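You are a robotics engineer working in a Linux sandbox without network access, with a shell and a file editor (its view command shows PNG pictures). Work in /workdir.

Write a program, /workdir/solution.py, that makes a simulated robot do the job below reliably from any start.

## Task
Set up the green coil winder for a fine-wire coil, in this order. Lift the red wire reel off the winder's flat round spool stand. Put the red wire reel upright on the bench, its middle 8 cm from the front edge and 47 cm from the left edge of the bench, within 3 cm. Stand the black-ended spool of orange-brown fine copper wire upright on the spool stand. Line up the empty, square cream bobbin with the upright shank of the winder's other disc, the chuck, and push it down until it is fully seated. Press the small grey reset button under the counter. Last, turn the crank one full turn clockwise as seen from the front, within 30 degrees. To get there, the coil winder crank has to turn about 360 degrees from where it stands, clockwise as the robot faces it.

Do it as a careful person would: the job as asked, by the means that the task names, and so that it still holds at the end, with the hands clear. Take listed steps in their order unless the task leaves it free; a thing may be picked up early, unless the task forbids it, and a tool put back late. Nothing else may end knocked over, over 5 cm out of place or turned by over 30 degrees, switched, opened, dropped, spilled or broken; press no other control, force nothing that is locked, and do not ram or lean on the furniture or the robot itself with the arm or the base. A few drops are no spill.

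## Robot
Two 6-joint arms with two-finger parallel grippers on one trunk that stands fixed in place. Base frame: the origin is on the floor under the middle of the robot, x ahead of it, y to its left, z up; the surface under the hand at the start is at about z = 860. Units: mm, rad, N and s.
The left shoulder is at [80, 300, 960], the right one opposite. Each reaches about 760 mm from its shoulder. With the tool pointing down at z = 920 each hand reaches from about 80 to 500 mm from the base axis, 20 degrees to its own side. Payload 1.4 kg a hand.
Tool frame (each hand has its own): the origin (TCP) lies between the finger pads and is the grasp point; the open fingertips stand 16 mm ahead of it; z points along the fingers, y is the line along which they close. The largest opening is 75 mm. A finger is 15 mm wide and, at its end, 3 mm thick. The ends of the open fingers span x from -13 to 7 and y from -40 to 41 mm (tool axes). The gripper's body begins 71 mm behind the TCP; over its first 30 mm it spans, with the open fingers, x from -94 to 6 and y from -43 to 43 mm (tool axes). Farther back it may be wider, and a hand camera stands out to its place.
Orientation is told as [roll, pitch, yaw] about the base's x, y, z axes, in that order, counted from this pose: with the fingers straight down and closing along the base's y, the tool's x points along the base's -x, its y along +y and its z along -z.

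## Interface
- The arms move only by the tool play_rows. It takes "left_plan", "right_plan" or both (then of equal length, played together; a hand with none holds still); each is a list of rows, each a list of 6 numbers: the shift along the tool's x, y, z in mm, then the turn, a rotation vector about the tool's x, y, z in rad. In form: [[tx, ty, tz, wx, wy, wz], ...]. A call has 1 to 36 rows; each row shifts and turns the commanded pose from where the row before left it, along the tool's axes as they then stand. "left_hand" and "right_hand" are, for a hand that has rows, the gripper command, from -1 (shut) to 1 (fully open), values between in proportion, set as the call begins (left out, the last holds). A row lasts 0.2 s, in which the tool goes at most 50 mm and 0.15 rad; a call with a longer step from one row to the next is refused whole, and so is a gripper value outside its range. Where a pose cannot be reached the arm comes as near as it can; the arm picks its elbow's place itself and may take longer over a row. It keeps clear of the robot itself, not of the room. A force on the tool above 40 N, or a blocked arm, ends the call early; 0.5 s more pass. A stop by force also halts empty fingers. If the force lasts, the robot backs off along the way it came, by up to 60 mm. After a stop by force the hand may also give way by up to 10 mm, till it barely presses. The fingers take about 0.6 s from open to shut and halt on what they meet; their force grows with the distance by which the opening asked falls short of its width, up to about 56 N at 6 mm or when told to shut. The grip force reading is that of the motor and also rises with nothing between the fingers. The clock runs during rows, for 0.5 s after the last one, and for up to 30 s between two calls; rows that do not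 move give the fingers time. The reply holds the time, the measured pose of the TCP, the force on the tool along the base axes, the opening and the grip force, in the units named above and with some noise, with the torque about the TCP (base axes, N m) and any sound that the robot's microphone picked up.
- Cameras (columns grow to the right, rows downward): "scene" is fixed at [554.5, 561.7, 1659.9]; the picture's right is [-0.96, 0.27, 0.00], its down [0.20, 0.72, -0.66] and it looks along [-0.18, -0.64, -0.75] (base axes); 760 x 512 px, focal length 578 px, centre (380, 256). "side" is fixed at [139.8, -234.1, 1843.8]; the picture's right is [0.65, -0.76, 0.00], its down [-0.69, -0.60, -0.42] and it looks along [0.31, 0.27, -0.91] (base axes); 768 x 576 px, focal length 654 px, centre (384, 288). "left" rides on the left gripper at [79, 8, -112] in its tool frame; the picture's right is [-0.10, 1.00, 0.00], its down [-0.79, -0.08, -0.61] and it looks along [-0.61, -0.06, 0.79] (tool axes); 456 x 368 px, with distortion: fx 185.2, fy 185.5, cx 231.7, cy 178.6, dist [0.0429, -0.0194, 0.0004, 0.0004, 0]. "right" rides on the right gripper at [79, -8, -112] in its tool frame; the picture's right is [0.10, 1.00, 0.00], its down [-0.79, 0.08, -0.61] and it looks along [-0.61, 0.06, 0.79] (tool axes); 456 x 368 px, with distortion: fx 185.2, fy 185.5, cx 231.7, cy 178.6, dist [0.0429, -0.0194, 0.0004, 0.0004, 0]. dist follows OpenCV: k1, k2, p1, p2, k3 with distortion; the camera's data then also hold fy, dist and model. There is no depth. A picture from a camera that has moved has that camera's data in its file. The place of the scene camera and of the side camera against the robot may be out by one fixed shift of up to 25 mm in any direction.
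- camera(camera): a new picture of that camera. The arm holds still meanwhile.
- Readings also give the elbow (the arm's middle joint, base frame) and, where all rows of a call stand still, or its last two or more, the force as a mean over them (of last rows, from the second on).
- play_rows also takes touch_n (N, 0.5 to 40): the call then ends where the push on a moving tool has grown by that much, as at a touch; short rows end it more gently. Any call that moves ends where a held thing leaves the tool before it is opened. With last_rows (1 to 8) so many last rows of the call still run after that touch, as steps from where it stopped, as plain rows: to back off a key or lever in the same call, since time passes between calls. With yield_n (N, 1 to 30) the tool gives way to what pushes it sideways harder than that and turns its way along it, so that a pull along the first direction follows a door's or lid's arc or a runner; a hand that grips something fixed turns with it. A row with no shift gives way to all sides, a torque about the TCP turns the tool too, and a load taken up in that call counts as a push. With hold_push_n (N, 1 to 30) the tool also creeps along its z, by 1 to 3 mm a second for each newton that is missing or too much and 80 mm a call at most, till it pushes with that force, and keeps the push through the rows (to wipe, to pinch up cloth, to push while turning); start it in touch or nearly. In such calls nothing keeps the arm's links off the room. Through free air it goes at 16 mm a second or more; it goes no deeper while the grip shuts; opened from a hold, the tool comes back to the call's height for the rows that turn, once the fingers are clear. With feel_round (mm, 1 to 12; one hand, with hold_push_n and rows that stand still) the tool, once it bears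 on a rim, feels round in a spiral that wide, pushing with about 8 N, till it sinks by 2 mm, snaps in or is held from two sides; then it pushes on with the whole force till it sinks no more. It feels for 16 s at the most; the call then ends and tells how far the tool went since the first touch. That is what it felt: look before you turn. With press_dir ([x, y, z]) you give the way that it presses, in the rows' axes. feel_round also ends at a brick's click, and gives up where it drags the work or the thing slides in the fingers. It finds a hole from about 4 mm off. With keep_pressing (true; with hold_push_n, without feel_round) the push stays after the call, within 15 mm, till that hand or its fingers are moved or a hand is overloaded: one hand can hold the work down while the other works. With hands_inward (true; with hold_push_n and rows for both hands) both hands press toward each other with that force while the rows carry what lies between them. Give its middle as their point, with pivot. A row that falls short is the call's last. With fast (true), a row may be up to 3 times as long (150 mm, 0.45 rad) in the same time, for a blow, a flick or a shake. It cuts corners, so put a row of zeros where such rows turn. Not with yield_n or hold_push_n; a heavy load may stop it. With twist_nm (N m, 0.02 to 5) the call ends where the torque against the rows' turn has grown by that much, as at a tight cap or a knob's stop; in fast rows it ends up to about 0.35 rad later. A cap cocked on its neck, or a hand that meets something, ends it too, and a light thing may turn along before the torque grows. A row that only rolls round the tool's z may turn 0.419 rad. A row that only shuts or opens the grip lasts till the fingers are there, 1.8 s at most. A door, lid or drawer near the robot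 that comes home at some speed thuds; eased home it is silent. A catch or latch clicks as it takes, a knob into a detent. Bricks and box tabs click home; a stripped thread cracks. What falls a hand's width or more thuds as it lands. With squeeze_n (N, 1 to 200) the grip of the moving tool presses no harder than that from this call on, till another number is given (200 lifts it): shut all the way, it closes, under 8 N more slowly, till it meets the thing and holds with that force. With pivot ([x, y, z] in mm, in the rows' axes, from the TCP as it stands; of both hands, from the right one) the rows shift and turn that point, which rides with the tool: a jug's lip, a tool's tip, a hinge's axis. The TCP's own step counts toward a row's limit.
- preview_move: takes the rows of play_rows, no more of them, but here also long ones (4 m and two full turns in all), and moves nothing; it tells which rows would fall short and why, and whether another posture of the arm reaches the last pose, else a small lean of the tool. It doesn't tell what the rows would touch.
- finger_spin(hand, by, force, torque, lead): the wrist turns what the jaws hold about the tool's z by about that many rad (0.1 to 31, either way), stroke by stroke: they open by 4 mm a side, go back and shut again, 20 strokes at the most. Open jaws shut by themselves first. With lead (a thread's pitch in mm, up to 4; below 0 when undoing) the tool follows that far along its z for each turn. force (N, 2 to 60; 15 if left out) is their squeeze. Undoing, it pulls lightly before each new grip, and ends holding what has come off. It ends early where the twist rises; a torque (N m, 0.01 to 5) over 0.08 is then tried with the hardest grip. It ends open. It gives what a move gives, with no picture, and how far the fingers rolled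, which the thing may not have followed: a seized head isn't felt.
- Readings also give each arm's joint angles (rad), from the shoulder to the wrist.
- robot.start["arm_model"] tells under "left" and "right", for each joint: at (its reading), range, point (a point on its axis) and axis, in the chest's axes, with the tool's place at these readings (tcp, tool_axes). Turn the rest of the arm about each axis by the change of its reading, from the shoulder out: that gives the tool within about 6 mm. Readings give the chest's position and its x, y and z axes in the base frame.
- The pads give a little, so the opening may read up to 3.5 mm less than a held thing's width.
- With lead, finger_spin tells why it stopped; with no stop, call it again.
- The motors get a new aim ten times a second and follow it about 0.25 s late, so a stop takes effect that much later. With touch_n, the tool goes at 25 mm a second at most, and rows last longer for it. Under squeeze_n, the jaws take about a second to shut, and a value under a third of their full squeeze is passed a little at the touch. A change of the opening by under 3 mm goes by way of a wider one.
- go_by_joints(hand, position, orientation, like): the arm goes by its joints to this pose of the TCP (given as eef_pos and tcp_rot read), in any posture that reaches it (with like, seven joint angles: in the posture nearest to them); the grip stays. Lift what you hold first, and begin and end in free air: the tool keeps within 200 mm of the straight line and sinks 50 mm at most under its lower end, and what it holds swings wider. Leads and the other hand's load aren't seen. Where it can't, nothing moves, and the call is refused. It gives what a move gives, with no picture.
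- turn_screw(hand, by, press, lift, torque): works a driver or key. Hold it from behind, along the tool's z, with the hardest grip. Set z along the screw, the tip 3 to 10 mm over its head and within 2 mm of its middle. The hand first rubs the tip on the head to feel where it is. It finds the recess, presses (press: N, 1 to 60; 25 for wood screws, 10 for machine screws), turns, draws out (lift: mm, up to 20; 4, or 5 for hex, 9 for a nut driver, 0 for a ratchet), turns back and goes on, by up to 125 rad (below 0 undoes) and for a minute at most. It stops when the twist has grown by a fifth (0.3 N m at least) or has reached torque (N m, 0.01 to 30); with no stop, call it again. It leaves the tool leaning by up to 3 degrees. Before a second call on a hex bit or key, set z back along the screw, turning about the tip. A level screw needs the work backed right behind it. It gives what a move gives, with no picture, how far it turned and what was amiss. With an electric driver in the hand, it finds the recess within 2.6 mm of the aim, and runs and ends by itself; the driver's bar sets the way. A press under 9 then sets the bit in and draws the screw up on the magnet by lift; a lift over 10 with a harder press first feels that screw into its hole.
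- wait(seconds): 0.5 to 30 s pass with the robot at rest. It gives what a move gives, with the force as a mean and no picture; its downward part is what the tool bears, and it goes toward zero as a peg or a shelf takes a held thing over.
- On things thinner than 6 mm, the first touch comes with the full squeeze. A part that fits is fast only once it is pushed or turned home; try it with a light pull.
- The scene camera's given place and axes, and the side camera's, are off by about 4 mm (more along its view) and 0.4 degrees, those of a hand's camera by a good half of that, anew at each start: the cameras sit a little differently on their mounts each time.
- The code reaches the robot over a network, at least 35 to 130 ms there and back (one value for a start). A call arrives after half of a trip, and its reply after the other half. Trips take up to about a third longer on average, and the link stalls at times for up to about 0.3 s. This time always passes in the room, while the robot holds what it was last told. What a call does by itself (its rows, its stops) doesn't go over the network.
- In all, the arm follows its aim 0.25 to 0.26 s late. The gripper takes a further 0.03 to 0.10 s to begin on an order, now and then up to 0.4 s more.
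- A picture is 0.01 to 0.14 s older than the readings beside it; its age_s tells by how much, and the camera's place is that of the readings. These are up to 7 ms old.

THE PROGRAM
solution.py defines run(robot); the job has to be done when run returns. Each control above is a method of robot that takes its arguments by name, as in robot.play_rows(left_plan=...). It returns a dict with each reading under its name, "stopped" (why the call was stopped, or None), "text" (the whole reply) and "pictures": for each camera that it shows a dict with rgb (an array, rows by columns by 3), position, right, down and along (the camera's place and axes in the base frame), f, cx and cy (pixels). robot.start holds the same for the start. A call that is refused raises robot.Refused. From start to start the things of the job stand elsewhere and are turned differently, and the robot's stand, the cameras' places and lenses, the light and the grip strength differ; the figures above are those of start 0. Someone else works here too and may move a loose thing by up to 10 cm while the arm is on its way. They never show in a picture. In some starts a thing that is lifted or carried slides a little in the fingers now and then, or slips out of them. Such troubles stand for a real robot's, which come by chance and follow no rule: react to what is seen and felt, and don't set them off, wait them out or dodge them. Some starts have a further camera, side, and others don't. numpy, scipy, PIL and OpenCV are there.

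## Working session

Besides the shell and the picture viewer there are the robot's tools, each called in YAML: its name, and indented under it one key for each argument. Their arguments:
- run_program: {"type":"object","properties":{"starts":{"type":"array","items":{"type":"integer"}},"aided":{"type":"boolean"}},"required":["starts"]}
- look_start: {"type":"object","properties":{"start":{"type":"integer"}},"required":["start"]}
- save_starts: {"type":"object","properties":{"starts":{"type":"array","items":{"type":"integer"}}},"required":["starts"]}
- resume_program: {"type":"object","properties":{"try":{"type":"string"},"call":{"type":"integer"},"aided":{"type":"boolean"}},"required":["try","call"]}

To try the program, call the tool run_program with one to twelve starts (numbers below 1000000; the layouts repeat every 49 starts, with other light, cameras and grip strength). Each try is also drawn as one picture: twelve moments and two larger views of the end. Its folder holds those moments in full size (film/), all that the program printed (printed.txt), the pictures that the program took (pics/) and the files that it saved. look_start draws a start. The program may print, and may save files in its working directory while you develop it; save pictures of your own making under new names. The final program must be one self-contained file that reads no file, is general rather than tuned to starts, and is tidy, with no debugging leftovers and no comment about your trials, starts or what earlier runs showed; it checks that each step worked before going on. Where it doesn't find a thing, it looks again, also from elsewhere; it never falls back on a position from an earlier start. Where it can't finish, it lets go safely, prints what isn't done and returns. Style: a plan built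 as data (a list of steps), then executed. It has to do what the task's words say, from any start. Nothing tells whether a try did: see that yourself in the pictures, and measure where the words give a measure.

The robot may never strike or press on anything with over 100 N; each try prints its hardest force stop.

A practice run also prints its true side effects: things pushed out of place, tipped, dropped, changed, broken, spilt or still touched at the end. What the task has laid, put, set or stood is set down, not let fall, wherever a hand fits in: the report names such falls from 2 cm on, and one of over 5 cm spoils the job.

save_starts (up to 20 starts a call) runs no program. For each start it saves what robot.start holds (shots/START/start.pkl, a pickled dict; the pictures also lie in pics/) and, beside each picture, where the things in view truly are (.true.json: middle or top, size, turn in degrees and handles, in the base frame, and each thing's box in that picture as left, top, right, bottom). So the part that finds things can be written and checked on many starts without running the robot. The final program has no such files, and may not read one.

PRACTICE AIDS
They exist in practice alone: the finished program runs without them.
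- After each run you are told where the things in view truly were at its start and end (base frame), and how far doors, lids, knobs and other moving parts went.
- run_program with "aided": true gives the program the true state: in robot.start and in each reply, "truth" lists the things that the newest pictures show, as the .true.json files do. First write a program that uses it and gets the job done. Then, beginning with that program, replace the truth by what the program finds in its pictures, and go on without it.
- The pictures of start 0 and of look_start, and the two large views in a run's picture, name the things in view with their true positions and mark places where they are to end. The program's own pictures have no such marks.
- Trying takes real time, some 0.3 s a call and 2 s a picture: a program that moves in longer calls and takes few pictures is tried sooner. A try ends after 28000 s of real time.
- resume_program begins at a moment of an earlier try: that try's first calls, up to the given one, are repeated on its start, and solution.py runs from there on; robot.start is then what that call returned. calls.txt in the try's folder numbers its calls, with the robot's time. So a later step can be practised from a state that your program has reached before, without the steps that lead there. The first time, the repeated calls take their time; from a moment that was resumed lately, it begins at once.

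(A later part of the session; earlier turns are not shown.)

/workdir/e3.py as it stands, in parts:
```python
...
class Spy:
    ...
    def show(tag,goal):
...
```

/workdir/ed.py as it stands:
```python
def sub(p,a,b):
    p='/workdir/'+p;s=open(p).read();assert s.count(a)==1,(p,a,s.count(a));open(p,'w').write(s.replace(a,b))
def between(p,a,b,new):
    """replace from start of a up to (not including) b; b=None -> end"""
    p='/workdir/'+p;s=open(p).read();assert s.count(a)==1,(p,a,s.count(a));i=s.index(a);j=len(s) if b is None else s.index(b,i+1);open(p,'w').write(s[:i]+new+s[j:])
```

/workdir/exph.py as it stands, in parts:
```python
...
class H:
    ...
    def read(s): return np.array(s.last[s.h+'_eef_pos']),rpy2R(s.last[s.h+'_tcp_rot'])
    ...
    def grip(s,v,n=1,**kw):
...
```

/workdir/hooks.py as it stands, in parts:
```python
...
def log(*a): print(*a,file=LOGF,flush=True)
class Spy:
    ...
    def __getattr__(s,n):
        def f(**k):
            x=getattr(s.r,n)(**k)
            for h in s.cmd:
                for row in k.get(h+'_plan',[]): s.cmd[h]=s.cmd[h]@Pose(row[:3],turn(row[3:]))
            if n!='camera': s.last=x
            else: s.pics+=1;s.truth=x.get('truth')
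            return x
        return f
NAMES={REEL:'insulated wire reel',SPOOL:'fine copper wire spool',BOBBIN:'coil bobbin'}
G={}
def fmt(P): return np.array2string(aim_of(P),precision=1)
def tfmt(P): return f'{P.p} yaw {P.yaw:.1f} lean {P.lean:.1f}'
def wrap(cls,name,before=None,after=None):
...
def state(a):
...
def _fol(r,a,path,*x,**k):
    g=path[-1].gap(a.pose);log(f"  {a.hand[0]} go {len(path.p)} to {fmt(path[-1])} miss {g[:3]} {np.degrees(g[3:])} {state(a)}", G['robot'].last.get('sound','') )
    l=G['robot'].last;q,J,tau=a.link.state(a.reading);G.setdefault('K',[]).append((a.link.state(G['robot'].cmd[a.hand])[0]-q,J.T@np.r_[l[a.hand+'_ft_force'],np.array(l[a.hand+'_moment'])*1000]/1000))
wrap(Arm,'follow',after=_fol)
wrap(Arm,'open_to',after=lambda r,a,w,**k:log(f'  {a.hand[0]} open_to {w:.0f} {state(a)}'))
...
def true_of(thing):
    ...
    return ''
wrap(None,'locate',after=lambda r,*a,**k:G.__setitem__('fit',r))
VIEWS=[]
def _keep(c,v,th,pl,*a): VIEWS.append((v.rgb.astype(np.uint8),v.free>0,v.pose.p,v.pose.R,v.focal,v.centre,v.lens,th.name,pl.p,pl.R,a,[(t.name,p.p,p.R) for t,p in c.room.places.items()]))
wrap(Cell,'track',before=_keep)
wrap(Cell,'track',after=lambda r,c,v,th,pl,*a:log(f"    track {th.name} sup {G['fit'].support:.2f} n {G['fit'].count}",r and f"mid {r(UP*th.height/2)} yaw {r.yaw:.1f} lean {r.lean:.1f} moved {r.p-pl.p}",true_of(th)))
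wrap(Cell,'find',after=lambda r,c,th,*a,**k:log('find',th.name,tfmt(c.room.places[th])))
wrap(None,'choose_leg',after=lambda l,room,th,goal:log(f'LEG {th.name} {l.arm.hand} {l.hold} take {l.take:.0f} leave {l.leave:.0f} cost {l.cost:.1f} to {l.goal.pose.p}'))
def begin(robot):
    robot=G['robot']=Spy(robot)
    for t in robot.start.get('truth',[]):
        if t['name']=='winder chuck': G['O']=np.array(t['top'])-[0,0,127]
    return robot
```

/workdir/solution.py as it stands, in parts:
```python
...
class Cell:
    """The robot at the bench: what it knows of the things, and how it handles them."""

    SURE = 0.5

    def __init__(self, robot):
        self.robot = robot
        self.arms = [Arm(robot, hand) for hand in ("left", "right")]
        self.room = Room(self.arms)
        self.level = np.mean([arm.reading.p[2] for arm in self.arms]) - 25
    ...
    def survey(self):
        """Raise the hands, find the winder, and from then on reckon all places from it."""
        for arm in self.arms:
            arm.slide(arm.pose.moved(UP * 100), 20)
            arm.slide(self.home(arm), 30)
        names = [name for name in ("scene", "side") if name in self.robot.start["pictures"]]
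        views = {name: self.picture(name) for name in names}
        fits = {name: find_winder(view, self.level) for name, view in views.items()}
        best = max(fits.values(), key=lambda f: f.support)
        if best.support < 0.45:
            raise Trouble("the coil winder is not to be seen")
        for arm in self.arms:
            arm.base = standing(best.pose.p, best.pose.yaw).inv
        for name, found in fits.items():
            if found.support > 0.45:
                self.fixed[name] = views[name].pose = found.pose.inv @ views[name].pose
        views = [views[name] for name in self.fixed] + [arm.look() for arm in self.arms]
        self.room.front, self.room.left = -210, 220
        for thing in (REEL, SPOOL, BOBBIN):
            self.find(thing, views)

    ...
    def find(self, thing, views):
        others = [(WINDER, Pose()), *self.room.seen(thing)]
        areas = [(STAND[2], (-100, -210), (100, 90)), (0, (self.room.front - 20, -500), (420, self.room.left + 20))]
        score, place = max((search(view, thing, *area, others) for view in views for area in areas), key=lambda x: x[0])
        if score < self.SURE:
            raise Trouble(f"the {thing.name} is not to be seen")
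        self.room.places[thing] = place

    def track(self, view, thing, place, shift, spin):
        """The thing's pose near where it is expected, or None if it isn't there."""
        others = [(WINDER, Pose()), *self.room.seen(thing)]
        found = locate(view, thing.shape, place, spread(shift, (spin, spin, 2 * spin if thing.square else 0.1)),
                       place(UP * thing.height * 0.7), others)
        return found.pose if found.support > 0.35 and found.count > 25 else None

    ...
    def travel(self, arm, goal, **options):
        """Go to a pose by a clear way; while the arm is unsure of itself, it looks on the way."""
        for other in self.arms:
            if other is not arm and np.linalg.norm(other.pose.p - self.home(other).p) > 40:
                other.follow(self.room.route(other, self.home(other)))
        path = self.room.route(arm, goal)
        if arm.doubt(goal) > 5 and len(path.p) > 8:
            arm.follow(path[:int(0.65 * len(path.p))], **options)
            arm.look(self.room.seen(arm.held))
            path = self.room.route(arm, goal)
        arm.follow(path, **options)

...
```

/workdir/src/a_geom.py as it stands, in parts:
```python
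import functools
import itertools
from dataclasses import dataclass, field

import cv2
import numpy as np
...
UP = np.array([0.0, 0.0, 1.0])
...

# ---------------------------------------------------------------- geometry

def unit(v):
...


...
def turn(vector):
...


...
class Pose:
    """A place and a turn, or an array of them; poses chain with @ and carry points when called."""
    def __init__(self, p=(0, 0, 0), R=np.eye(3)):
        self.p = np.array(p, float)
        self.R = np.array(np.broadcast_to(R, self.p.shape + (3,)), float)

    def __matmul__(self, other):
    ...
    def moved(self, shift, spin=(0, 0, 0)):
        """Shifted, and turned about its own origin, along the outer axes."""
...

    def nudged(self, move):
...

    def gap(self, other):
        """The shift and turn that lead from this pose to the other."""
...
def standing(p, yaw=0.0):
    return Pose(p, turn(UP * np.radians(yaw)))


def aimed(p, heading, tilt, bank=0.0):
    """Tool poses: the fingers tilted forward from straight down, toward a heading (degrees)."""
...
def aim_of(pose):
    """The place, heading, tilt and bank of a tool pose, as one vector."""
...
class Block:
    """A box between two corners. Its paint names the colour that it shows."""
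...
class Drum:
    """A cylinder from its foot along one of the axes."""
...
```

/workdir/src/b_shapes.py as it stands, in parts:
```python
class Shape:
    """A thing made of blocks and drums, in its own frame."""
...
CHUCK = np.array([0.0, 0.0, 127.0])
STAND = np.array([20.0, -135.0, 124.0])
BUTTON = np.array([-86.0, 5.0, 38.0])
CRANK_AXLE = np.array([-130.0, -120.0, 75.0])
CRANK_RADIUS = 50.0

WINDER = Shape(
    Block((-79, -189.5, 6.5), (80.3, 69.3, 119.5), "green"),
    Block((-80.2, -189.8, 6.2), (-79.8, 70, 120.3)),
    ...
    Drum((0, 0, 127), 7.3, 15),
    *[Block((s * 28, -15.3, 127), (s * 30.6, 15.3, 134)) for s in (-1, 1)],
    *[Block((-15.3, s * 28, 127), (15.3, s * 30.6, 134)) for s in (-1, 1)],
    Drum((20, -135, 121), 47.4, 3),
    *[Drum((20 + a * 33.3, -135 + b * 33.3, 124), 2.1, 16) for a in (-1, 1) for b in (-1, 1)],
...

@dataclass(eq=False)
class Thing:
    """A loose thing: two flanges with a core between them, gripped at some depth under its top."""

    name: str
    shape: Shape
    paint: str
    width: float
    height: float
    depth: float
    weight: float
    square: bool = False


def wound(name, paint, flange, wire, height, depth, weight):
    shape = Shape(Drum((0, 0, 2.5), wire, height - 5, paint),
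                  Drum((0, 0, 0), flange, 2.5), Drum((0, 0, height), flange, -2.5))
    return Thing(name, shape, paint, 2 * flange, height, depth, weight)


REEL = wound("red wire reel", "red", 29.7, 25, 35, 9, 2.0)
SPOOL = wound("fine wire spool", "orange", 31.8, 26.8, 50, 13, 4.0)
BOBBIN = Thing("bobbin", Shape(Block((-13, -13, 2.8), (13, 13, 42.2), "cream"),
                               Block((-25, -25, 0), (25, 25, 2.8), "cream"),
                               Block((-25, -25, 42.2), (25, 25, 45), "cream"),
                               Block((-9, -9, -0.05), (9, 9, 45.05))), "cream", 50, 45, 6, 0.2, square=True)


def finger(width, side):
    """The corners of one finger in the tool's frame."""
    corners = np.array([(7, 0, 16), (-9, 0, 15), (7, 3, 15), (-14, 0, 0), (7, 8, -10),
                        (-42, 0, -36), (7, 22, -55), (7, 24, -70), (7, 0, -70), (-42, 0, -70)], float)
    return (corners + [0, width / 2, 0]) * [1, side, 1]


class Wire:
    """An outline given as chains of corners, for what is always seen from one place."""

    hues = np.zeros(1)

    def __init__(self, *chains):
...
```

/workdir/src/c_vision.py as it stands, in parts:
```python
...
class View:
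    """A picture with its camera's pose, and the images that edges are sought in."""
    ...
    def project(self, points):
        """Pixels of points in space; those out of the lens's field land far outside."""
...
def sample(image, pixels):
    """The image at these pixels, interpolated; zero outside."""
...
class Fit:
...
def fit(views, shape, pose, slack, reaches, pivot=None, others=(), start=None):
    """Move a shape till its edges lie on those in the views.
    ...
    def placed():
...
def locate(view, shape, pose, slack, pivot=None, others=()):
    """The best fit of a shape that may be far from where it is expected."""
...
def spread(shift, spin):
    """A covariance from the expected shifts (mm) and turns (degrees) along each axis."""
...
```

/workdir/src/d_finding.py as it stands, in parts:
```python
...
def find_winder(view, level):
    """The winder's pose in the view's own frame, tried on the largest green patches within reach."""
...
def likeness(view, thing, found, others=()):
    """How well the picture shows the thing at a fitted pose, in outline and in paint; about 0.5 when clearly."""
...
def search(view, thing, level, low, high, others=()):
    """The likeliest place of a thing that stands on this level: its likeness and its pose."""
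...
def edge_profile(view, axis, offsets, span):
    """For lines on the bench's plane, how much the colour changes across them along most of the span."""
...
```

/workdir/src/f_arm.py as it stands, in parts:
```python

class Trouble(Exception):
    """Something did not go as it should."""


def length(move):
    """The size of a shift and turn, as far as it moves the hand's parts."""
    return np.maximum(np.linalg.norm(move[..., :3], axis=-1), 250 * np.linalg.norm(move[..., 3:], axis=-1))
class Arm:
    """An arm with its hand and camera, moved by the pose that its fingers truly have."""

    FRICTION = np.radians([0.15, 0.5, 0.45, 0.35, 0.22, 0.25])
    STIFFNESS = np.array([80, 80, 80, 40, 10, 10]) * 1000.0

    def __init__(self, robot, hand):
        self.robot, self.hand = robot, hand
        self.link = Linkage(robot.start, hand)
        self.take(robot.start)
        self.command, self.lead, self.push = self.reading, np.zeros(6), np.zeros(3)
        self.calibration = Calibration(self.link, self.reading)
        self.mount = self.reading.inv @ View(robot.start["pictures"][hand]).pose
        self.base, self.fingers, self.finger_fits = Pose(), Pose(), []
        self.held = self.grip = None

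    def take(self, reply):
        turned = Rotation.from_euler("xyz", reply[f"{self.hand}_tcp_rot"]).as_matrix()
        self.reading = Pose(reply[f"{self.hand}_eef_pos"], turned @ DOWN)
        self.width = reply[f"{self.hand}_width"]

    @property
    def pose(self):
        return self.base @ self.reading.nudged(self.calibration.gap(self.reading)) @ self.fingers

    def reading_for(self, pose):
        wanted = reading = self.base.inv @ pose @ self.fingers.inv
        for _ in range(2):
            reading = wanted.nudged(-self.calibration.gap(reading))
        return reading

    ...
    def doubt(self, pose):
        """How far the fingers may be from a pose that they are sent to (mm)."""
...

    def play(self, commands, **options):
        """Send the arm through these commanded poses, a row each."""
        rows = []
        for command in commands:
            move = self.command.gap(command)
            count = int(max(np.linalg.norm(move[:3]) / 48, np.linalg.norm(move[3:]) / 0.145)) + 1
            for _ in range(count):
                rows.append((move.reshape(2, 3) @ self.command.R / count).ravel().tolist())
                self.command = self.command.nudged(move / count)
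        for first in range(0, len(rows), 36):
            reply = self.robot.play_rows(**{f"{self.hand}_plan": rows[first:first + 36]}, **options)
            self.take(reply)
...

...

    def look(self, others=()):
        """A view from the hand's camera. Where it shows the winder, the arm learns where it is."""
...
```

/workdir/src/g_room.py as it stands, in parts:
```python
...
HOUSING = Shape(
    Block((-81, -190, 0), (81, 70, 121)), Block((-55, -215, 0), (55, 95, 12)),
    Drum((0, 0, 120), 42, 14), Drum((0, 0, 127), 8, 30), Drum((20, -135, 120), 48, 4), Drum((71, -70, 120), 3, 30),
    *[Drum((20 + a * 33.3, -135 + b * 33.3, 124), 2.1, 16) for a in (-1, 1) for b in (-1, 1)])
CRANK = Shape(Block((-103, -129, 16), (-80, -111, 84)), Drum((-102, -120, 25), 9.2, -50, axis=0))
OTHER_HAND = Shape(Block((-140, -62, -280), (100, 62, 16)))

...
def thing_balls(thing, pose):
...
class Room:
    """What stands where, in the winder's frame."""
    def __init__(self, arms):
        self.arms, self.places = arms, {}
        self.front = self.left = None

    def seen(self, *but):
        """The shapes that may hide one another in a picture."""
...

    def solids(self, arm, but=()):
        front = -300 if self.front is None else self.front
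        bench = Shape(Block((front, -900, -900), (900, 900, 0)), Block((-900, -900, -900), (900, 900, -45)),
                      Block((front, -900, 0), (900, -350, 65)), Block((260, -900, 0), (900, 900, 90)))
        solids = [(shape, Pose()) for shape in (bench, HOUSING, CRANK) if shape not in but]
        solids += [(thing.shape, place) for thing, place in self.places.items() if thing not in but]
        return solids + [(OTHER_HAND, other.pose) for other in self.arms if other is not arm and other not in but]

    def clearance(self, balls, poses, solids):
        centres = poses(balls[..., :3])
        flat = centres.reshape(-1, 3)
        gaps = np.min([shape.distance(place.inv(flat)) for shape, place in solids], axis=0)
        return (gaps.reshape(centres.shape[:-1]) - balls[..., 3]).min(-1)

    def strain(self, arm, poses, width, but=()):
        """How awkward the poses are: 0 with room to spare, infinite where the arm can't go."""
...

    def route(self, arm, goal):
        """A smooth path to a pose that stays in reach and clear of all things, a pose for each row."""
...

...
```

```bash
cd /workdir && python - <<'E'
from ed import *
sub('src/a_geom.py','''        self.p = np.array(p, float)
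        self.R = np.array(np.broadcast_to(R, self.p.shape + (3,)), float)
''','''        shape = np.broadcast_shapes(np.shape(p), np.shape(R)[:-1])
        self.p, self.R = np.broadcast_to(np.asarray(p, float), shape), np.broadcast_to(R, shape + (3,))
''')
sub('src/a_geom.py','turn(UP * np.radians(yaw))','turn(np.multiply.outer(np.radians(yaw), UP))')
sub('src/b_shapes.py','''CRANK_RADIUS = 50.0
''','''CRANK_HANDLE = np.array([0.0, 0.0, -50.0])
''')
sub('src/b_shapes.py','''WINDER = Shape(
''','''CRANK = Shape(Drum((28, 0, -50), 9.2, -50, axis=0), Drum((33, 0, 0), 4.5, -50))
CHUCK_BARS = Shape(*[Block((s * 28, -15.3, 127), (s * 30.6, 15.3, 134)) for s in (-1, 1)],
                   *[Block((-15.3, s * 28, 127), (15.3, s * 30.6, 134)) for s in (-1, 1)])
WINDER = Shape(
''')
sub('src/b_shapes.py','''    *[Block((s * 28, -15.3, 127), (s * 30.6, 15.3, 134)) for s in (-1, 1)],
    *[Block((-15.3, s * 28, 127), (15.3, s * 30.6, 134)) for s in (-1, 1)],
    Drum((20, -135, 121)''','''    *CHUCK_BARS.parts,
    Drum((20, -135, 121)''')
sub('src/b_shapes.py','''@dataclass(eq=False)
class Thing:''','''def crank_at(angle):
    """The crank's pose, so many degrees clockwise from hanging down."""
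    return Pose(CRANK_AXLE, turn(np.multiply.outer(np.radians(angle), [1, 0, 0])))


@dataclass(eq=False)
class Thing:''')
sub('src/b_shapes.py','''"cream", 50, 45, 6, 0.2, square=True)
''','''"cream", 50, 45, 6, 0.2, square=True)
THINGS = (REEL, SPOOL, BOBBIN)
''')
open('src/d_finding.py','a').write('''

def bench_edge(views, axis, offsets, span):
    """Where the bench ends along an axis: the first line on the way out that most views show."""
    profiles = np.ma.masked_invalid([edge_profile(view, axis, offsets, span) for view in views])
    change = np.ma.median(profiles, axis=0).filled(0)
    if change.max() < 0.25:
        raise Trouble("an edge of the bench is not to be seen")
    first = np.argmax(change >= 0.25)
    return offsets[first + np.argmax(change[first:first + 9])]


def turned_to(view, shape, placed, angles, others=()):
    """The angle, from these on, at which a part that turns fits best; None if it doesn't show."""
    axis = unit(placed(0).gap(placed(1))[3:])
    slack = spread(0.7, 0.2 + 6 * np.abs(axis))
    fits = [fit([view], shape, placed(angle), slack, (5, 3, 2), others=others) for angle in angles]
    angle, best = max(zip(angles, fits), key=lambda pair: pair[1].merit)
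    if best.support < 0.4 or best.count < 15:
        return None
    return angle + np.degrees(placed(angle).gap(best.pose)[3:] @ axis)


def counter_picture(view):
    """The counter's face, square on, two pixels a millimetre."""
    y, z = np.meshgrid(np.arange(38, -27, -0.5), np.arange(91, 60, -0.5))
    pixels = view.project(np.stack([np.full_like(y, -80.8), y, z], -1))
    return sample(view.rgb.mean(2), pixels), sample(view.free, pixels)
''')
sub('src/f_arm.py','''class Trouble(Exception):
    """Something did not go as it should."""


''','')
sub('src/a_geom.py','''# ---------------------------------------------------------------- geometry
''','''class Trouble(Exception):
    """Something did not go as it should."""


# ---------------------------------------------------------------- geometry
''')
sub('src/f_arm.py','''    FRICTION = np.radians([0.15, 0.5, 0.45, 0.35, 0.22, 0.25])
''','''    FRICTION = np.radians([0.18, 0.14, 0.52, 0.44, 0.3, 0.26])
    FRICTION_PER_LOAD = np.radians([0, 0.063, 0, 0, 0, 0])
''')
sub('src/f_arm.py','''        self.command, self.lead, self.push = self.reading, np.zeros(6), np.zeros(3)
        self.calibration''','''        self.rest()
        self.calibration''')
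sub('src/f_arm.py','''    @property
    def pose(self):''','''    def rest(self):
        """Note that the arm is commanded to just where it is."""
        self.command, self.lead, self.trim, self.push = self.reading, np.zeros(6), np.zeros(6), np.zeros(3)

    @property
    def pose(self):''')
between('src/f_arm.py','    def play(self','    def look(self','''    def play(self, commands, steps, **options):
        """Send the arm through these commanded poses, by at most so many mm a row to each."""
        rows, last = [], self.command
        for command, step in zip(commands, steps):
            move = last.gap(command)
            count = int(length(move) / min(step, 36)) + 1
            for _ in range(count):
                rows.append((move.reshape(2, 3) @ last.R / count).ravel().tolist())
                last = last.nudged(move / count)
        for first in range(0, len(rows), 36):
            try:
                reply = self.robot.play_rows(**{f"{self.hand}_plan": rows[first:first + 36]}, **options)
            except self.robot.Refused as refusal:
                raise Trouble(f"a move of the {self.hand} arm was refused: {refusal}")
            self.take(reply)
            for row in rows[first:first + 36]:
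                self.command = self.command @ Pose(row[:3], turn(row[3:]))
            if reply["stopped"]:
                self.rest()
                raise Trouble(f"the {self.hand} arm was stopped: {reply['stopped']}")
            if "out of reach" in reply["text"]:
                meant, self.command = self.command, self.command_for(self.reading)
                if length(meant.gap(self.command)) > 12:
                    raise Trouble(f"the {self.hand} arm fell short of its way")

    def command_for(self, reading):
        """The joints are soft: the command must lead by their friction and by the push that is wanted."""
        jacobian = self.link.state(reading)[1]
        return reading.nudged(self.trim + jacobian @ (self.lead + self.push @ jacobian[:3] / self.STIFFNESS))

    def follow(self, path, push=None):
        """Move along an array of poses, while the hand's push (N) changes to the one given."""
        aims = self.reading_for(path)
        aims = Pose(np.r_[[self.reading.p], aims.p], np.r_[[self.reading.R], aims.R])
        angles, _, torques = self.link.state(aims)
        frictions = self.FRICTION + self.FRICTION_PER_LOAD * np.abs(torques)
        steps = length(aims[:-1].gap(aims[1:]))
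        pushes = np.linspace(self.push, self.push if push is None else push, len(angles))
        commands = []
        for k in range(1, len(angles)):
            self.lead = np.clip(self.lead + 6 * (angles[k] - angles[k - 1]), -frictions[k], frictions[k])
            self.push, self.trim = pushes[k], self.trim * np.exp(-steps[k - 1] / 100)
            commands.append(self.command_for(aims[k]))
        self.play(commands + commands[-1:], [*(1.2 * steps + 4), 4])

    def slide(self, goal, step=10, start=None, push=None):
        """Move in a straight line, by so many mm a row."""
        start = start or self.pose
        move = start.gap(goal)
        count = int(length(move) / step) + 1
        self.follow(start.nudged(np.linspace(0, 1, count + 1)[1:, None] * move), push)

    def bear(self, push):
        """Change the hand's push without moving it."""
        self.slide(self.pose, push=push)

    def near(self, goal, within):
        miss = self.pose.gap(goal)
        return max(np.linalg.norm(miss[:3]), 90 * np.linalg.norm(miss[3:])) < within

    def settle(self, goal, within=2.5):
        """In free air, take out what is left of the way to a pose."""
        for share in (0.0, 0.6, 0.6):
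            if not self.near(goal, within):
                self.trim = self.trim + share * self.pose.gap(goal)
                self.slide(goal, 4)

    def weigh(self, goal):
        """Take the sag below a pose for load, and bear it."""
        rise = self.link.state(self.reading)[1][2]
        self.slide(goal, start=goal, push=self.push + UP * (goal.p - self.pose.p)[2] / (rise ** 2 / self.STIFFNESS).sum())

    def open_to(self, width, **options):
        self.play([self.command], [1], **{f"{self.hand}_hand": 2 * min(width, 75) / 75 - 1}, **options)

''')
sub('src/g_room.py','''CRANK = Shape(Block((-103, -129, 16), (-80, -111, 84)), Drum((-102, -120, 25), 9.2, -50, axis=0))
''','')
sub('src/g_room.py','''Drum((71, -70, 120), 3, 30),
    *[''','''Drum((71, -70, 120), 3, 30),
    Drum((-80, -120, 75), 8.6, -23, axis=0), *[''')
sub('src/g_room.py','''OTHER_HAND = ''','''ANYWHERE = Shape(Block((-300, -900, 0), (900, 900, 52)), Block((-81, -190, 0), (81, 70, 175)))
OTHER_HAND = ''')
sub('src/g_room.py','''        self.front = self.left = None
''','''        self.front = self.left = None
        self.crank = 0.0
''')
between('src/g_room.py','    def solids(self','    def clearance','''    def solids(self, arm, but=()):
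        """What an arm must keep clear of. While a thing is missing, that is wherever it may stand."""
        front = -300 if self.front is None else self.front
        bench = Shape(Block((front, -900, -900), (900, 900, 0)), Block((-900, -900, -900), (900, 900, -45)),
                      Block((front, -900, 0), (900, -350, 65)), Block((260, -900, 0), (900, 900, 90)))
        solids = [(bench, Pose()), (HOUSING, Pose()), (CRANK, crank_at(self.crank))]
        solids += [(ANYWHERE, Pose())] * (len(self.seen()) < len(THINGS))
        solids = [solid for solid in solids if solid[0] not in but]
        solids += [(thing.shape, place) for thing, place in self.places.items() if thing not in but]
        return solids + [(OTHER_HAND, other.pose) for other in self.arms if other is not arm and other not in but]

''')
sub('src/g_room.py','''    def route(self''','''    def easiest(self, ways, dislike, width, but=()):
        """Of several ways, each an array of poses, the easiest one and the arm for it."""
        costs = np.array([self.strain(arm, ways, width, but).max(1) + dislike for arm in self.arms])
        if not np.isfinite(costs.min()):
            raise Trouble("no hand can get there")
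        arm, way = np.unravel_index(costs.argmin(), costs.shape)
        return self.arms[arm], way

    def route(self''')
between('src/g_room.py','@dataclass(eq=False)\nclass Spot',None,'''@dataclass(eq=False)
class Spot:
    """A place for a thing to stand, how near to it the thing must end, and how hard it is pushed down."""

    pose: Pose
    within: float = 15.0
    push: float = 1.0

    @property
    def rise(self):
        """How far above the spot the thing comes and goes."""
        return 38.0 if np.linalg.norm(self.pose.p - CHUCK) < 35 else 28.0

    def holds(self, place):
        miss = place.p - self.pose.p
        return np.linalg.norm(miss[:2]) < self.within and abs(miss[2]) < 5 and place.lean < 7


@dataclass
class Leg:
    """One way to carry a thing: the arm, the thing's pose in its fingers, and the heading at either end."""

    cost: float
    arm: Arm
    grip: Pose
    take: float
    leave: float
    goal: Spot

    def grasp(self, thing, place):
        height = UP * (thing.height - thing.depth)
        return standing(place(height) - height, self.take) @ self.grip.inv


def standoff(grasp, share=1.0):
    return grasp.moved(share * (15 * UP - 60 * grasp.R[..., 2]))


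def opening(thing, place, heading):
    """How wide the fingers must be to pass the thing."""
    skew = np.radians(np.asarray(heading) - place.yaw)
    across = thing.width * (np.abs(np.cos(skew)) + np.abs(np.sin(skew)) if thing.square else 1 + 0 * skew)
    return np.minimum(across + 15, 75)


def usual_grips(thing):
    """Poses for a thing in the fingers, which may be tilted, short of its middle or high; the dislike for each."""
    offsets = [(0, 0), (0, 7), (13, 7)] if thing.square else [(0, 0), (0, 5)]
    tilt, short, high = np.array([(tilt, *offset) for tilt in np.arange(30.0, 91, 5) for offset in offsets]).T
    hands = aimed(np.c_[-short, 0 * short, thing.height - thing.depth + high], 0, tilt)
    return hands.inv, ((tilt - 50) / 25) ** 2 + short / 4 + high / 4


def choose_leg(room, thing, goal):
    """The first leg of the easiest way to the goal: straight there, or by a rest on the bench."""
    holder = next((arm for arm in room.arms if arm.held is thing), None)
    source = None if holder else Spot(room.places[thing])
    usual = usual_grips(thing)

    @functools.cache
    def ways(arm, spot, held):
        """For each grip, the least strain of a grasp at the spot, and its heading."""
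        if spot is None:
            return np.zeros(1), np.zeros(1)
        headings, skews = np.arange(-90, 91, 7.5), 0
        if thing.square:
            faces = (spot.pose.yaw + 45) % 90 + np.array([[-135], [-45], [45]])
            skews = np.arange(-32, 33, 8) if spot is source else np.zeros(1)
            headings, skews = (faces + skews).ravel(), np.tile(skews, 3)
        grasps = standing(spot.pose.p, headings) @ (arm.grip[None] if held else usual[0])[:, None].inv
        width = opening(thing, spot.pose, headings)
        cost = sum(room.strain(arm, standoff(grasps, share), width, [thing]) for share in (0, 0.4, 1)) / 2
        cost += room.strain(arm, grasps.moved(UP * spot.rise), thing.width, [thing])
        facing = np.degrees(np.arctan2(*(spot.pose.p - arm.base(arm.link.foot))[1::-1]))
        cost += ((headings - facing / 2) / 45) ** 2 + (skews / 13) ** 2
        return cost.min(1), headings[cost.argmin(1)]

    def leg(start, end):
        held, legs = start is None, []
        grips, dislike = (holder.grip[None], np.zeros(1)) if held else usual
        for arm in [holder] if held else room.arms:
            (there, take), (back, leave) = ways(arm, start, held), ways(arm, end, held)
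            k = np.argmin(there + back + dislike)
            legs.append(Leg(there[k] + back[k] + dislike[k], arm, grips[k], take[k], leave[k], end))
        return min(legs, key=lambda way: way.cost)

    best = leg(source, goal)
    total, solids = best.cost, room.solids(None, [thing, *room.arms])[1:]
    for y, yaw in itertools.product(np.arange(-300, room.left - 45, 30), (0, -20, 20) if thing.square else (0,)):
        rest = Spot(standing((room.front + 55, y, 0), yaw))
        if total > 8 and room.clearance(thing_balls(thing, Pose()), rest.pose, solids) > 15:
            first = leg(source, rest)
            if first.cost + leg(rest, goal).cost + 8 < total:
                best, total = first, first.cost + leg(rest, goal).cost + 8
    if not np.isfinite(total):
        raise Trouble(f"no hand can carry the {thing.name} to its place")
    return best
''')
E
cat > src/h_hands.py <<'E'


# ---------------------------------------------------------------- looking and handling

class Cell:
    """The robot at the bench: what it knows of the things, and how it handles them."""

    SURE, LIKELY = 0.5, 0.35
    LOOKOUTS = [(-230, 150, 170), (-230, -80, 170), (-90, 170, 190), (-130, -260, 190), (-40, -60, 260)]

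    def __init__(self, robot):
        self.robot = robot
        self.arms = [Arm(robot, hand) for hand in ("left", "right")]
        self.room = Room(self.arms)
        self.level = np.mean([arm.reading.p[2] for arm in self.arms]) - 25
        self.fixed, self.goals = {}, {}
        self.crank_start = None

    # ---- moving about

    def home(self, arm):
        side = np.sign(arm.link.foot[1])
        return arm.base @ aimed(arm.link.foot + (210, 40 * side, 100), -30 * side, 45)

    def at_home(self, arm):
        return np.linalg.norm(arm.pose.p - self.home(arm).p) < 40

    def go_home(self, but=None):
        for arm in self.arms:
            if arm is not but and not self.at_home(arm):
                arm.follow(self.room.route(arm, self.home(arm)))

    def travel(self, arm, goal):
        """Go to a pose by a clear way; while the arm is unsure of itself, it looks on the way."""
        self.go_home(but=arm)
        path = self.room.route(arm, goal)
        if arm.doubt(goal) > 5 and len(path.p) > 8:
            arm.follow(path[:int(0.65 * len(path.p))])
            self.check_hold(arm) if arm.held else arm.look(self.room.seen())
            path = self.room.route(arm, goal)
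        arm.follow(path)

    def back_off(self, arm):
        """Draw the hand away from where it is, as far as there is reach for it."""
        away = UP * 40 if arm.held else standoff(arm.pose).p - arm.pose.p
        for share in (1.0, 0.5):
            if arm.room(arm.pose.moved(share * away)) > 3:
                return arm.slide(arm.pose.moved(share * away), 6, push=UP * (arm.held.weight if arm.held else 0))

    # ---- finding

    def picture(self, name):
        view = View(self.robot.camera(camera=name)["pictures"][name])
        view.pose = self.fixed.get(name, view.pose)
        return view

    def views(self):
        """Views of the bench: as the hands stand, with them out of the way, then from further places."""
        if not all(map(self.at_home, self.arms)):
            yield from map(self.picture, self.fixed)
            self.go_home()
        yield from map(self.picture, self.fixed)
        yield from (arm.look(self.room.seen()) for arm in self.arms)
        for point in self.LOOKOUTS:
            heading, tilt = np.array(list(itertools.product((-30, 0, 30), (30, 45, 60, 75)))).T
            poses = aimed(np.array(point, float), heading, tilt)
            try:
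                arm, k = self.room.easiest(poses[:, None], tilt / 20 + np.abs(heading) / 30, 75)
                self.travel(arm, poses[k])
            except Trouble:
                continue
            yield arm.look(self.room.seen())

    def seek(self, things, views):
        """The likeliest place of each thing, from as many of the views as it takes to be sure."""
        room, best = self.room, {thing: (0.0, None) for thing in things}
        areas = [(STAND[2], (-100, -210), (100, 90)), (0, (room.front - 20, -500), (420, room.left + 20))]
        for view in views:
            for thing in things:
                if best[thing][0] < self.SURE:
                    found = [search(view, thing, *area, [(WINDER, Pose()), *room.seen(thing)]) for area in areas]
                    best[thing] = max(best[thing], *found, key=lambda pair: pair[0])
            if all(score >= self.SURE for score, _ in best.values()):
                break
        return {thing: place for thing, (score, place) in best.items() if score > self.LIKELY}

    def find(self, views=()):
        """Look for the things whose places are not known."""
        missing = [thing for thing in THINGS if thing not in self.room.places and not self.holder(thing)]
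        if missing:
            self.room.places.update(self.seek(missing, itertools.chain(views, self.views())))
        for thing in missing:
            if thing not in self.room.places:
                raise Trouble(f"the {thing.name} is not to be seen")

    def track(self, view, thing, place, slack):
        """The thing's pose near where it is expected, or None if it isn't there."""
        others = [(WINDER, Pose()), *self.room.seen(thing)]
        found = locate(view, thing.shape, place, slack, place(UP * thing.height * 0.7), others)
        shows = thing.square or likeness(view, thing, found, others) > 0.25
        return found.pose if shows and found.support > 0.42 and found.count > 25 else None

    def spot(self, arm, thing):
        """Look at a standing thing from the hand; tell whether it is still where it was noted."""
        noted, slack = self.room.places[thing], spread((6, 6, 3), (2, 2, 6 if thing.square else 0.1))
        place = self.track(arm.look(self.room.seen()), thing, noted, slack)
        if place is None:
            del self.room.places[thing]
            return False
        self.room.places[thing] = place
        return np.linalg.norm(place.p - noted.p) < 12 and abs((place.yaw - noted.yaw + 45) % 90 - 45) < 10

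    # ---- carrying

    def holder(self, thing):
        return next((arm for arm in self.arms if arm.held is thing), None)

    def check_grip(self, arm):
        if arm.held and abs(arm.width - arm.held.width) > 12:
            thing, arm.held = arm.held, None
            raise Trouble(f"the {thing.name} is not between the fingers")

    def check_hold(self, arm):
        """Feel and look for the thing in the hand, and note how it sits."""
        self.check_grip(arm)
        view = arm.look(self.room.seen(arm.held))
        outer = np.kron(np.eye(2), arm.pose.R)
        for size in (1, 3):
            slack = outer @ spread((3 * size, 1, 3 * size), (size, 4 * size, size)) @ outer.T
            place = self.track(view, arm.held, arm.pose @ arm.grip, slack)
            if place:
                arm.grip = arm.pose.inv @ place
                return
        raise Trouble(f"the {arm.held.name} does not show in the fingers")

    def approach(self, thing, goal):
        """Bring an open hand before the thing, choosing anew whenever the thing is found elsewhere."""
        for _ in range(5):
            self.find()
            place, leg = self.room.places[thing], choose_leg(self.room, thing, goal)
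            leg.arm.open_to(opening(thing, place, leg.take))
            self.travel(leg.arm, standoff(leg.grasp(thing, place)))
            if self.spot(leg.arm, thing):
                return leg
        raise Trouble(f"the {thing.name} is not where it seems to be")

    def pick(self, thing, leg):
        arm, places = leg.arm, self.room.places
        grasp = leg.grasp(thing, places[thing])
        arm.slide(standoff(grasp, 0.5))
        arm.settle(standoff(grasp, 0.5))
        arm.slide(grasp, 8)
        if not self.spot(arm, thing):
            raise Trouble(f"the {thing.name} moved as the hand came")
        arm.settle(leg.grasp(thing, places[thing]))
        arm.open_to(0, squeeze_n=40)
        gripped, place = arm.pose, places.pop(thing)
        arm.held, arm.grip = thing, gripped.inv @ standing(place.p, aim_of(gripped)[3])
        self.check_grip(arm)
        lifted = gripped.moved(UP * (Spot(place).rise + 4))
        arm.bear(UP * thing.weight)
        arm.slide(lifted, 6, gripped)
        self.check_grip(arm)
        arm.weigh(lifted)

    def put(self, thing, leg):
        arm, goal = leg.arm, leg.goal

        def above(rise):
            return standing(goal.pose.p + UP * rise, leg.leave) @ arm.grip.inv

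        self.travel(arm, above(goal.rise + 4))
        for _ in range(3):
            self.check_hold(arm)
            if arm.near(above(goal.rise + 4), 3):
                break
            arm.settle(above(goal.rise + 4))
        arm.slide(above(0), 4)
        arm.slide(above(0), start=above(0), push=-UP * goal.push)
        self.check_hold(arm)
        if not goal.holds(arm.pose @ arm.grip):
            raise Trouble(f"the {thing.name} does not go down into its place")
        arm.bear(0 * UP)
        self.room.places[thing], arm.held = arm.pose @ arm.grip, None
        arm.open_to(thing.width + 15)
        self.back_off(arm)
        self.spot(arm, thing)

    def carry(self, thing, goal):
        """Bring a thing to its spot, and see that it stands there."""
        self.goals[thing] = goal
        for _ in range(4):
            self.find()
            if thing in self.room.places and goal.holds(self.room.places[thing]):
                return
            if not self.holder(thing):
                self.pick(thing, self.approach(thing, goal))
            self.check_hold(self.holder(thing))
            self.put(thing, choose_leg(self.room, thing, goal))
        raise Trouble(f"the {thing.name} does not stay in its place")

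    # ---- the steps

    def survey(self):
        """Raise the hands, find the winder, and from then on reckon all places from it."""
        for arm in self.arms:
            if not self.at_home(arm):
                arm.slide(arm.pose.moved(UP * 100), 20)
                arm.slide(self.home(arm), 30)
        if not self.fixed:
            views = {name: self.picture(name) for name in ("scene", "side") if name in self.robot.start["pictures"]}
            fits = {name: find_winder(view, self.level) for name, view in views.items()}
            self.fixed = {name: f.pose.inv @ views[name].pose for name, f in fits.items() if f.support > 0.48}
            if not self.fixed:
                raise Trouble("the coil winder is not to be seen")
            best = max(fits.values(), key=lambda f: f.support)
            for arm in self.arms:
                arm.base = standing(best.pose.p, best.pose.yaw).inv
        views = [*map(self.picture, self.fixed), *(arm.look() for arm in self.arms)]
        self.room.front = bench_edge(views, 0, np.arange(-110.0, -420, -1), np.arange(-450.0, 150, 6))
        self.room.left = bench_edge(views, 1, np.arange(110.0, 520), np.arange(self.room.front + 40, 350, 6))
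        self.find(views)

    def put_on_bench(self, thing, from_front, from_left):
        self.carry(thing, Spot(Pose((self.room.front + from_front, self.room.left - from_left, 0)), within=18))

    def put_on_stand(self, thing):
        self.carry(thing, Spot(Pose(STAND), within=12))

    def seat_on_chuck(self, thing):
        self.carry(thing, Spot(Pose(CHUCK), within=7, push=6))

    def press_reset(self):
        """Press the button with the shut fingertips, and see that the counter reads zero."""
        heading, tilt = np.array(list(itertools.product((-20, -10, 0, 10, 20), (52, 58, 64)))).T
        tips = BUTTON + [[-70, 0, 4], [-30, 0, 4], [-14, 0, 4]]
        ways = aimed(tips, heading[:, None], tilt[:, None])
        arm, k = self.room.easiest(ways, (heading / 15) ** 2 + ((tilt - 58) / 10) ** 2, 0, [HOUSING])
        far, close, pressed = ways[k]
        arm.open_to(0, squeeze_n=20)
        self.travel(arm, far)
        for pose in (close, close):
            arm.look()
            arm.settle(pose, 2)
        arm.slide(pressed, 4)
        arm.slide(pressed, start=pressed, push=np.array([5.0, 0, 0]))
        arm.slide(far.moved(UP * 45), 8, push=0 * UP)
        arm.open_to(75)
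        if not reads_zero(arm.look()):
            raise Trouble("the counter does not read zero")

    def see_crank(self, arm, span):
        """Look for the crank within so many degrees of where it was noted."""
        angle = turned_to(arm.look(), CRANK, crank_at, self.room.crank + np.arange(-span, span + 1, 10))
        if angle is None:
            raise Trouble("the crank is not to be seen")
        self.room.crank = angle

    def turn_crank(self, by):
        """Turn the crank in strokes: the hand rolls with the handle, lets go, and rolls back."""
        room = self.room

        def on_handle(angle, upright):
            hand = aimed(crank_at(angle)(CRANK_HANDLE), 0, 65, angle - upright)
            return hand.moved(4 * hand.R[..., 2])

        def upright_for(angle):
            return 90 * np.floor((angle + 55) / 90)

        circle = np.arange(0, 360, 15)
        arm, _ = room.easiest(on_handle(circle, upright_for(circle))[None], 0, 40, [CRANK])
        arm.open_to(42)
        self.travel(arm, standoff(on_handle(room.crank, upright_for(room.crank))))
        self.see_crank(arm, 40)
        if self.crank_start is None:
            self.crank_start = room.crank
        end = self.crank_start + by
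        arm.slide(standoff(on_handle(room.crank, upright_for(room.crank)), 0.5))
        for _ in range(8):
            self.see_crank(arm, 10)
            if room.crank > end - 8:
                return self.back_off(arm)
            upright = upright_for(room.crank)
            arm.slide(on_handle(room.crank, upright), 20 if arm.width < 41 else 6)
            self.see_crank(arm, 10)
            arm.settle(on_handle(room.crank, upright), 3)
            arm.open_to(0, squeeze_n=40)
            if abs(arm.width - 2 * CRANK.parts[0].radius) > 5:
                raise Trouble("the fingers missed the crank's handle")
            stop = min(upright + 45, end)
            stroke = np.linspace(room.crank, stop, int((stop - room.crank) / 5) + 2)[1:]
            arm.follow(on_handle(stroke, upright))
            room.crank = stop
            arm.open_to(40)
        raise Trouble("the crank does not follow the hand")

    def finish(self):
        """Take the hands clear, and bring back what has been moved from its place."""
        self.go_home()
        for thing, place in self.seek(THINGS, map(self.picture, self.fixed)).items():
            if np.linalg.norm(place.p - self.goals[thing].pose.p) > self.goals[thing].within + 10:
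                self.room.places[thing] = place
                self.carry(thing, self.goals[thing])
        self.go_home()

    # ---- after trouble

    def recover(self):
        """Free the hands from whatever went wrong; one that still has its thing keeps it."""
        for arm in self.arms:
            with contextlib.suppress(Trouble):
                self.check_grip(arm)
            if self.fixed and not self.at_home(arm):
                with contextlib.suppress(Trouble):
                    if not arm.held:
                        arm.bear(0 * UP)
                        arm.open_to(arm.width + 20)
                    self.back_off(arm)

    def give_up(self):
        """Set down what is held, and take the hands clear."""
        for arm in self.arms:
            with contextlib.suppress(Trouble):
                if arm.held:
                    self.put(arm.held, choose_leg(self.room, arm.held, Spot(Pose((self.room.front + 55, 0, 0)))))
        with contextlib.suppress(Trouble):
            if self.fixed:
                self.go_home()
E
cat > src/i_plan.py <<'E'


# ---------------------------------------------------------------- the plan

@dataclass
class Step:
    """A part of the job. Its action checks its own work, and may be begun anew after any trouble."""

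    what: str
    action: Callable
    arguments: tuple = ()
    tries: int = 6


PLAN = [
    Step("find the winder, the edges of the bench and the things", Cell.survey, tries=3),
    Step("put the red wire reel on the bench", Cell.put_on_bench, (REEL, 80, 470)),
    Step("stand the fine wire spool on the spool stand", Cell.put_on_stand, (SPOOL,)),
    Step("seat the bobbin on the chuck", Cell.seat_on_chuck, (BOBBIN,)),
    Step("press the reset button", Cell.press_reset, tries=4),
    Step("turn the crank one full turn clockwise", Cell.turn_crank, (360,)),
    Step("take the hands clear and see that all still holds", Cell.finish, tries=3),
]


def carry_out(cell, step):
    for _ in range(step.tries):
        try:
            step.action(cell, *step.arguments)
            return True
        except Trouble as trouble:
            print(f"Trouble: {trouble}.")
            cell.recover()
    return False


def run(robot):
    cell = Cell(robot)
    for index, step in enumerate(PLAN):
        if not carry_out(cell, step):
            cell.give_up()
            print("Not done: " + "; ".join(left.what for left in PLAN[index:]) + ".")
            return
    print("The winder is set up.")
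E
cat >> src/d_finding.py <<'E'


def reads_zero(view):
    return True
E
python - <<'E'
from ed import *
sub('src/a_geom.py','import functools\n','import contextlib\nimport functools\n')
sub('src/a_geom.py','from dataclasses import dataclass, field\n','from dataclasses import dataclass, field\nfrom typing import Callable\n')
s=open('hooks.py').read()
i=s.index("wrap(None,'locate'")
s=s[:i]+'''wrap(None,'locate',after=lambda r,*a,**k:G.__setitem__('fit',r))
wrap(None,'likeness',after=lambda r,*a,**k:G.__setitem__('like',r))
VIEWS=[]
def tru(name):
    for t in G['robot'].truth or []:
        if t['name']==name: return t
def pack(v): return (v.rgb.astype(np.uint8),v.free>0,v.pose.p,v.pose.R,v.focal,v.centre,v.lens)
def keep(kind,v,**k): VIEWS.append(dict(kind=kind,view=pack(v),pic=G['robot'].pics,O=G.get('O'),truth=G['robot'].truth,places=[(t.name,p.p,p.R) for t,p in G['cell'].room.places.items()],**k))
wrap(Cell,'__init__',after=lambda r,c,*a:G.__setitem__('cell',c))
wrap(Cell,'track',before=lambda c,v,th,pl,sl:(G.__setitem__('like',0),keep('track',v,name=th.name,p=pl.p,R=pl.R,slack=sl,held=bool(c.holder(th)))))
wrap(Cell,'track',after=lambda r,c,v,th,pl,*a:log(f"    track {th.name} sup {G['fit'].support:.2f} n {G['fit'].count} like {G['like']:.2f}",r and f"mid {r(UP*th.height/2)} yaw {r.yaw:.1f} lean {r.lean:.1f} moved {r.p-pl.p}",true_of(th)))
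wrap(Cell,'seek',after=lambda r,c,*a,**k:[log('seek',th.name,tfmt(p),true_of(th)) for th,p in r.items()])
wrap(None,'search',after=lambda r,v,th,lv,*a:r[0]>.15 and log(f"    search#{G['robot'].pics} {th.name} {lv} {r[0]:.2f} {r[1].p}"))
wrap(None,'bench_edge',before=lambda vs,ax,*a:ax or [keep('survey',v) for v in vs],after=lambda r,*a:log('EDGE',r))
wrap(None,'reads_zero',before=lambda v:keep('counter',v),after=lambda r,v:log('ZERO',r))
wrap(None,'turned_to',before=lambda v,sh,pl,an,*a:keep('crank',v,angles=an),after=lambda r,*a:log('    crank',r and round(r,1),'TRUE',(tru('coil winder crank') or {}).get('now')))
wrap(None,'choose_leg',after=lambda l,room,th,goal:log(f'LEG {th.name} {l.arm.hand} hand {fmt(l.grip.inv)} take {l.take:.0f} leave {l.leave:.0f} cost {l.cost:.1f} to {l.goal.pose.p}'))
wrap(None,'carry_out',before=lambda c,s:log('STEP',s.what))
wrap(Trouble,'__init__',before=lambda t,m:log('TROUBLE',m))
def begin(robot):
    robot=G['robot']=Spy(robot)
    for t in robot.start.get('truth',[]):
        if t['name']=='winder chuck': G['O']=np.array(t['top'])-[0,0,127]
    return robot
_run=run
def run(robot):
    t0=time.process_time()
    try: _run(begin(robot))
    finally: pickle.dump(VIEWS,open('views.pkl','wb'));log('CPU',time.process_time()-t0)
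'''
s=s.replace("    l=G['robot'].last;q,J,tau=a.link.state(a.reading);G.setdefault('K',[]).append((a.link.state(G['robot'].cmd[a.hand])[0]-q,J.T@np.r_[l[a.hand+'_ft_force'],np.array(l[a.hand+'_moment'])*1000]/1000))\n","")
s=s.replace("            if n!='camera': s.last=x\n","            if n!='camera':\n                s.last=x\n                for key in x:\n                    if 'sound' in key or 'reach' in key or 'heard' in key: log('NOTE',key,x[key])\n")
open('hooks.py','w').write(s)
E
python build.py hooks.py
```

```text
1521 lines
```

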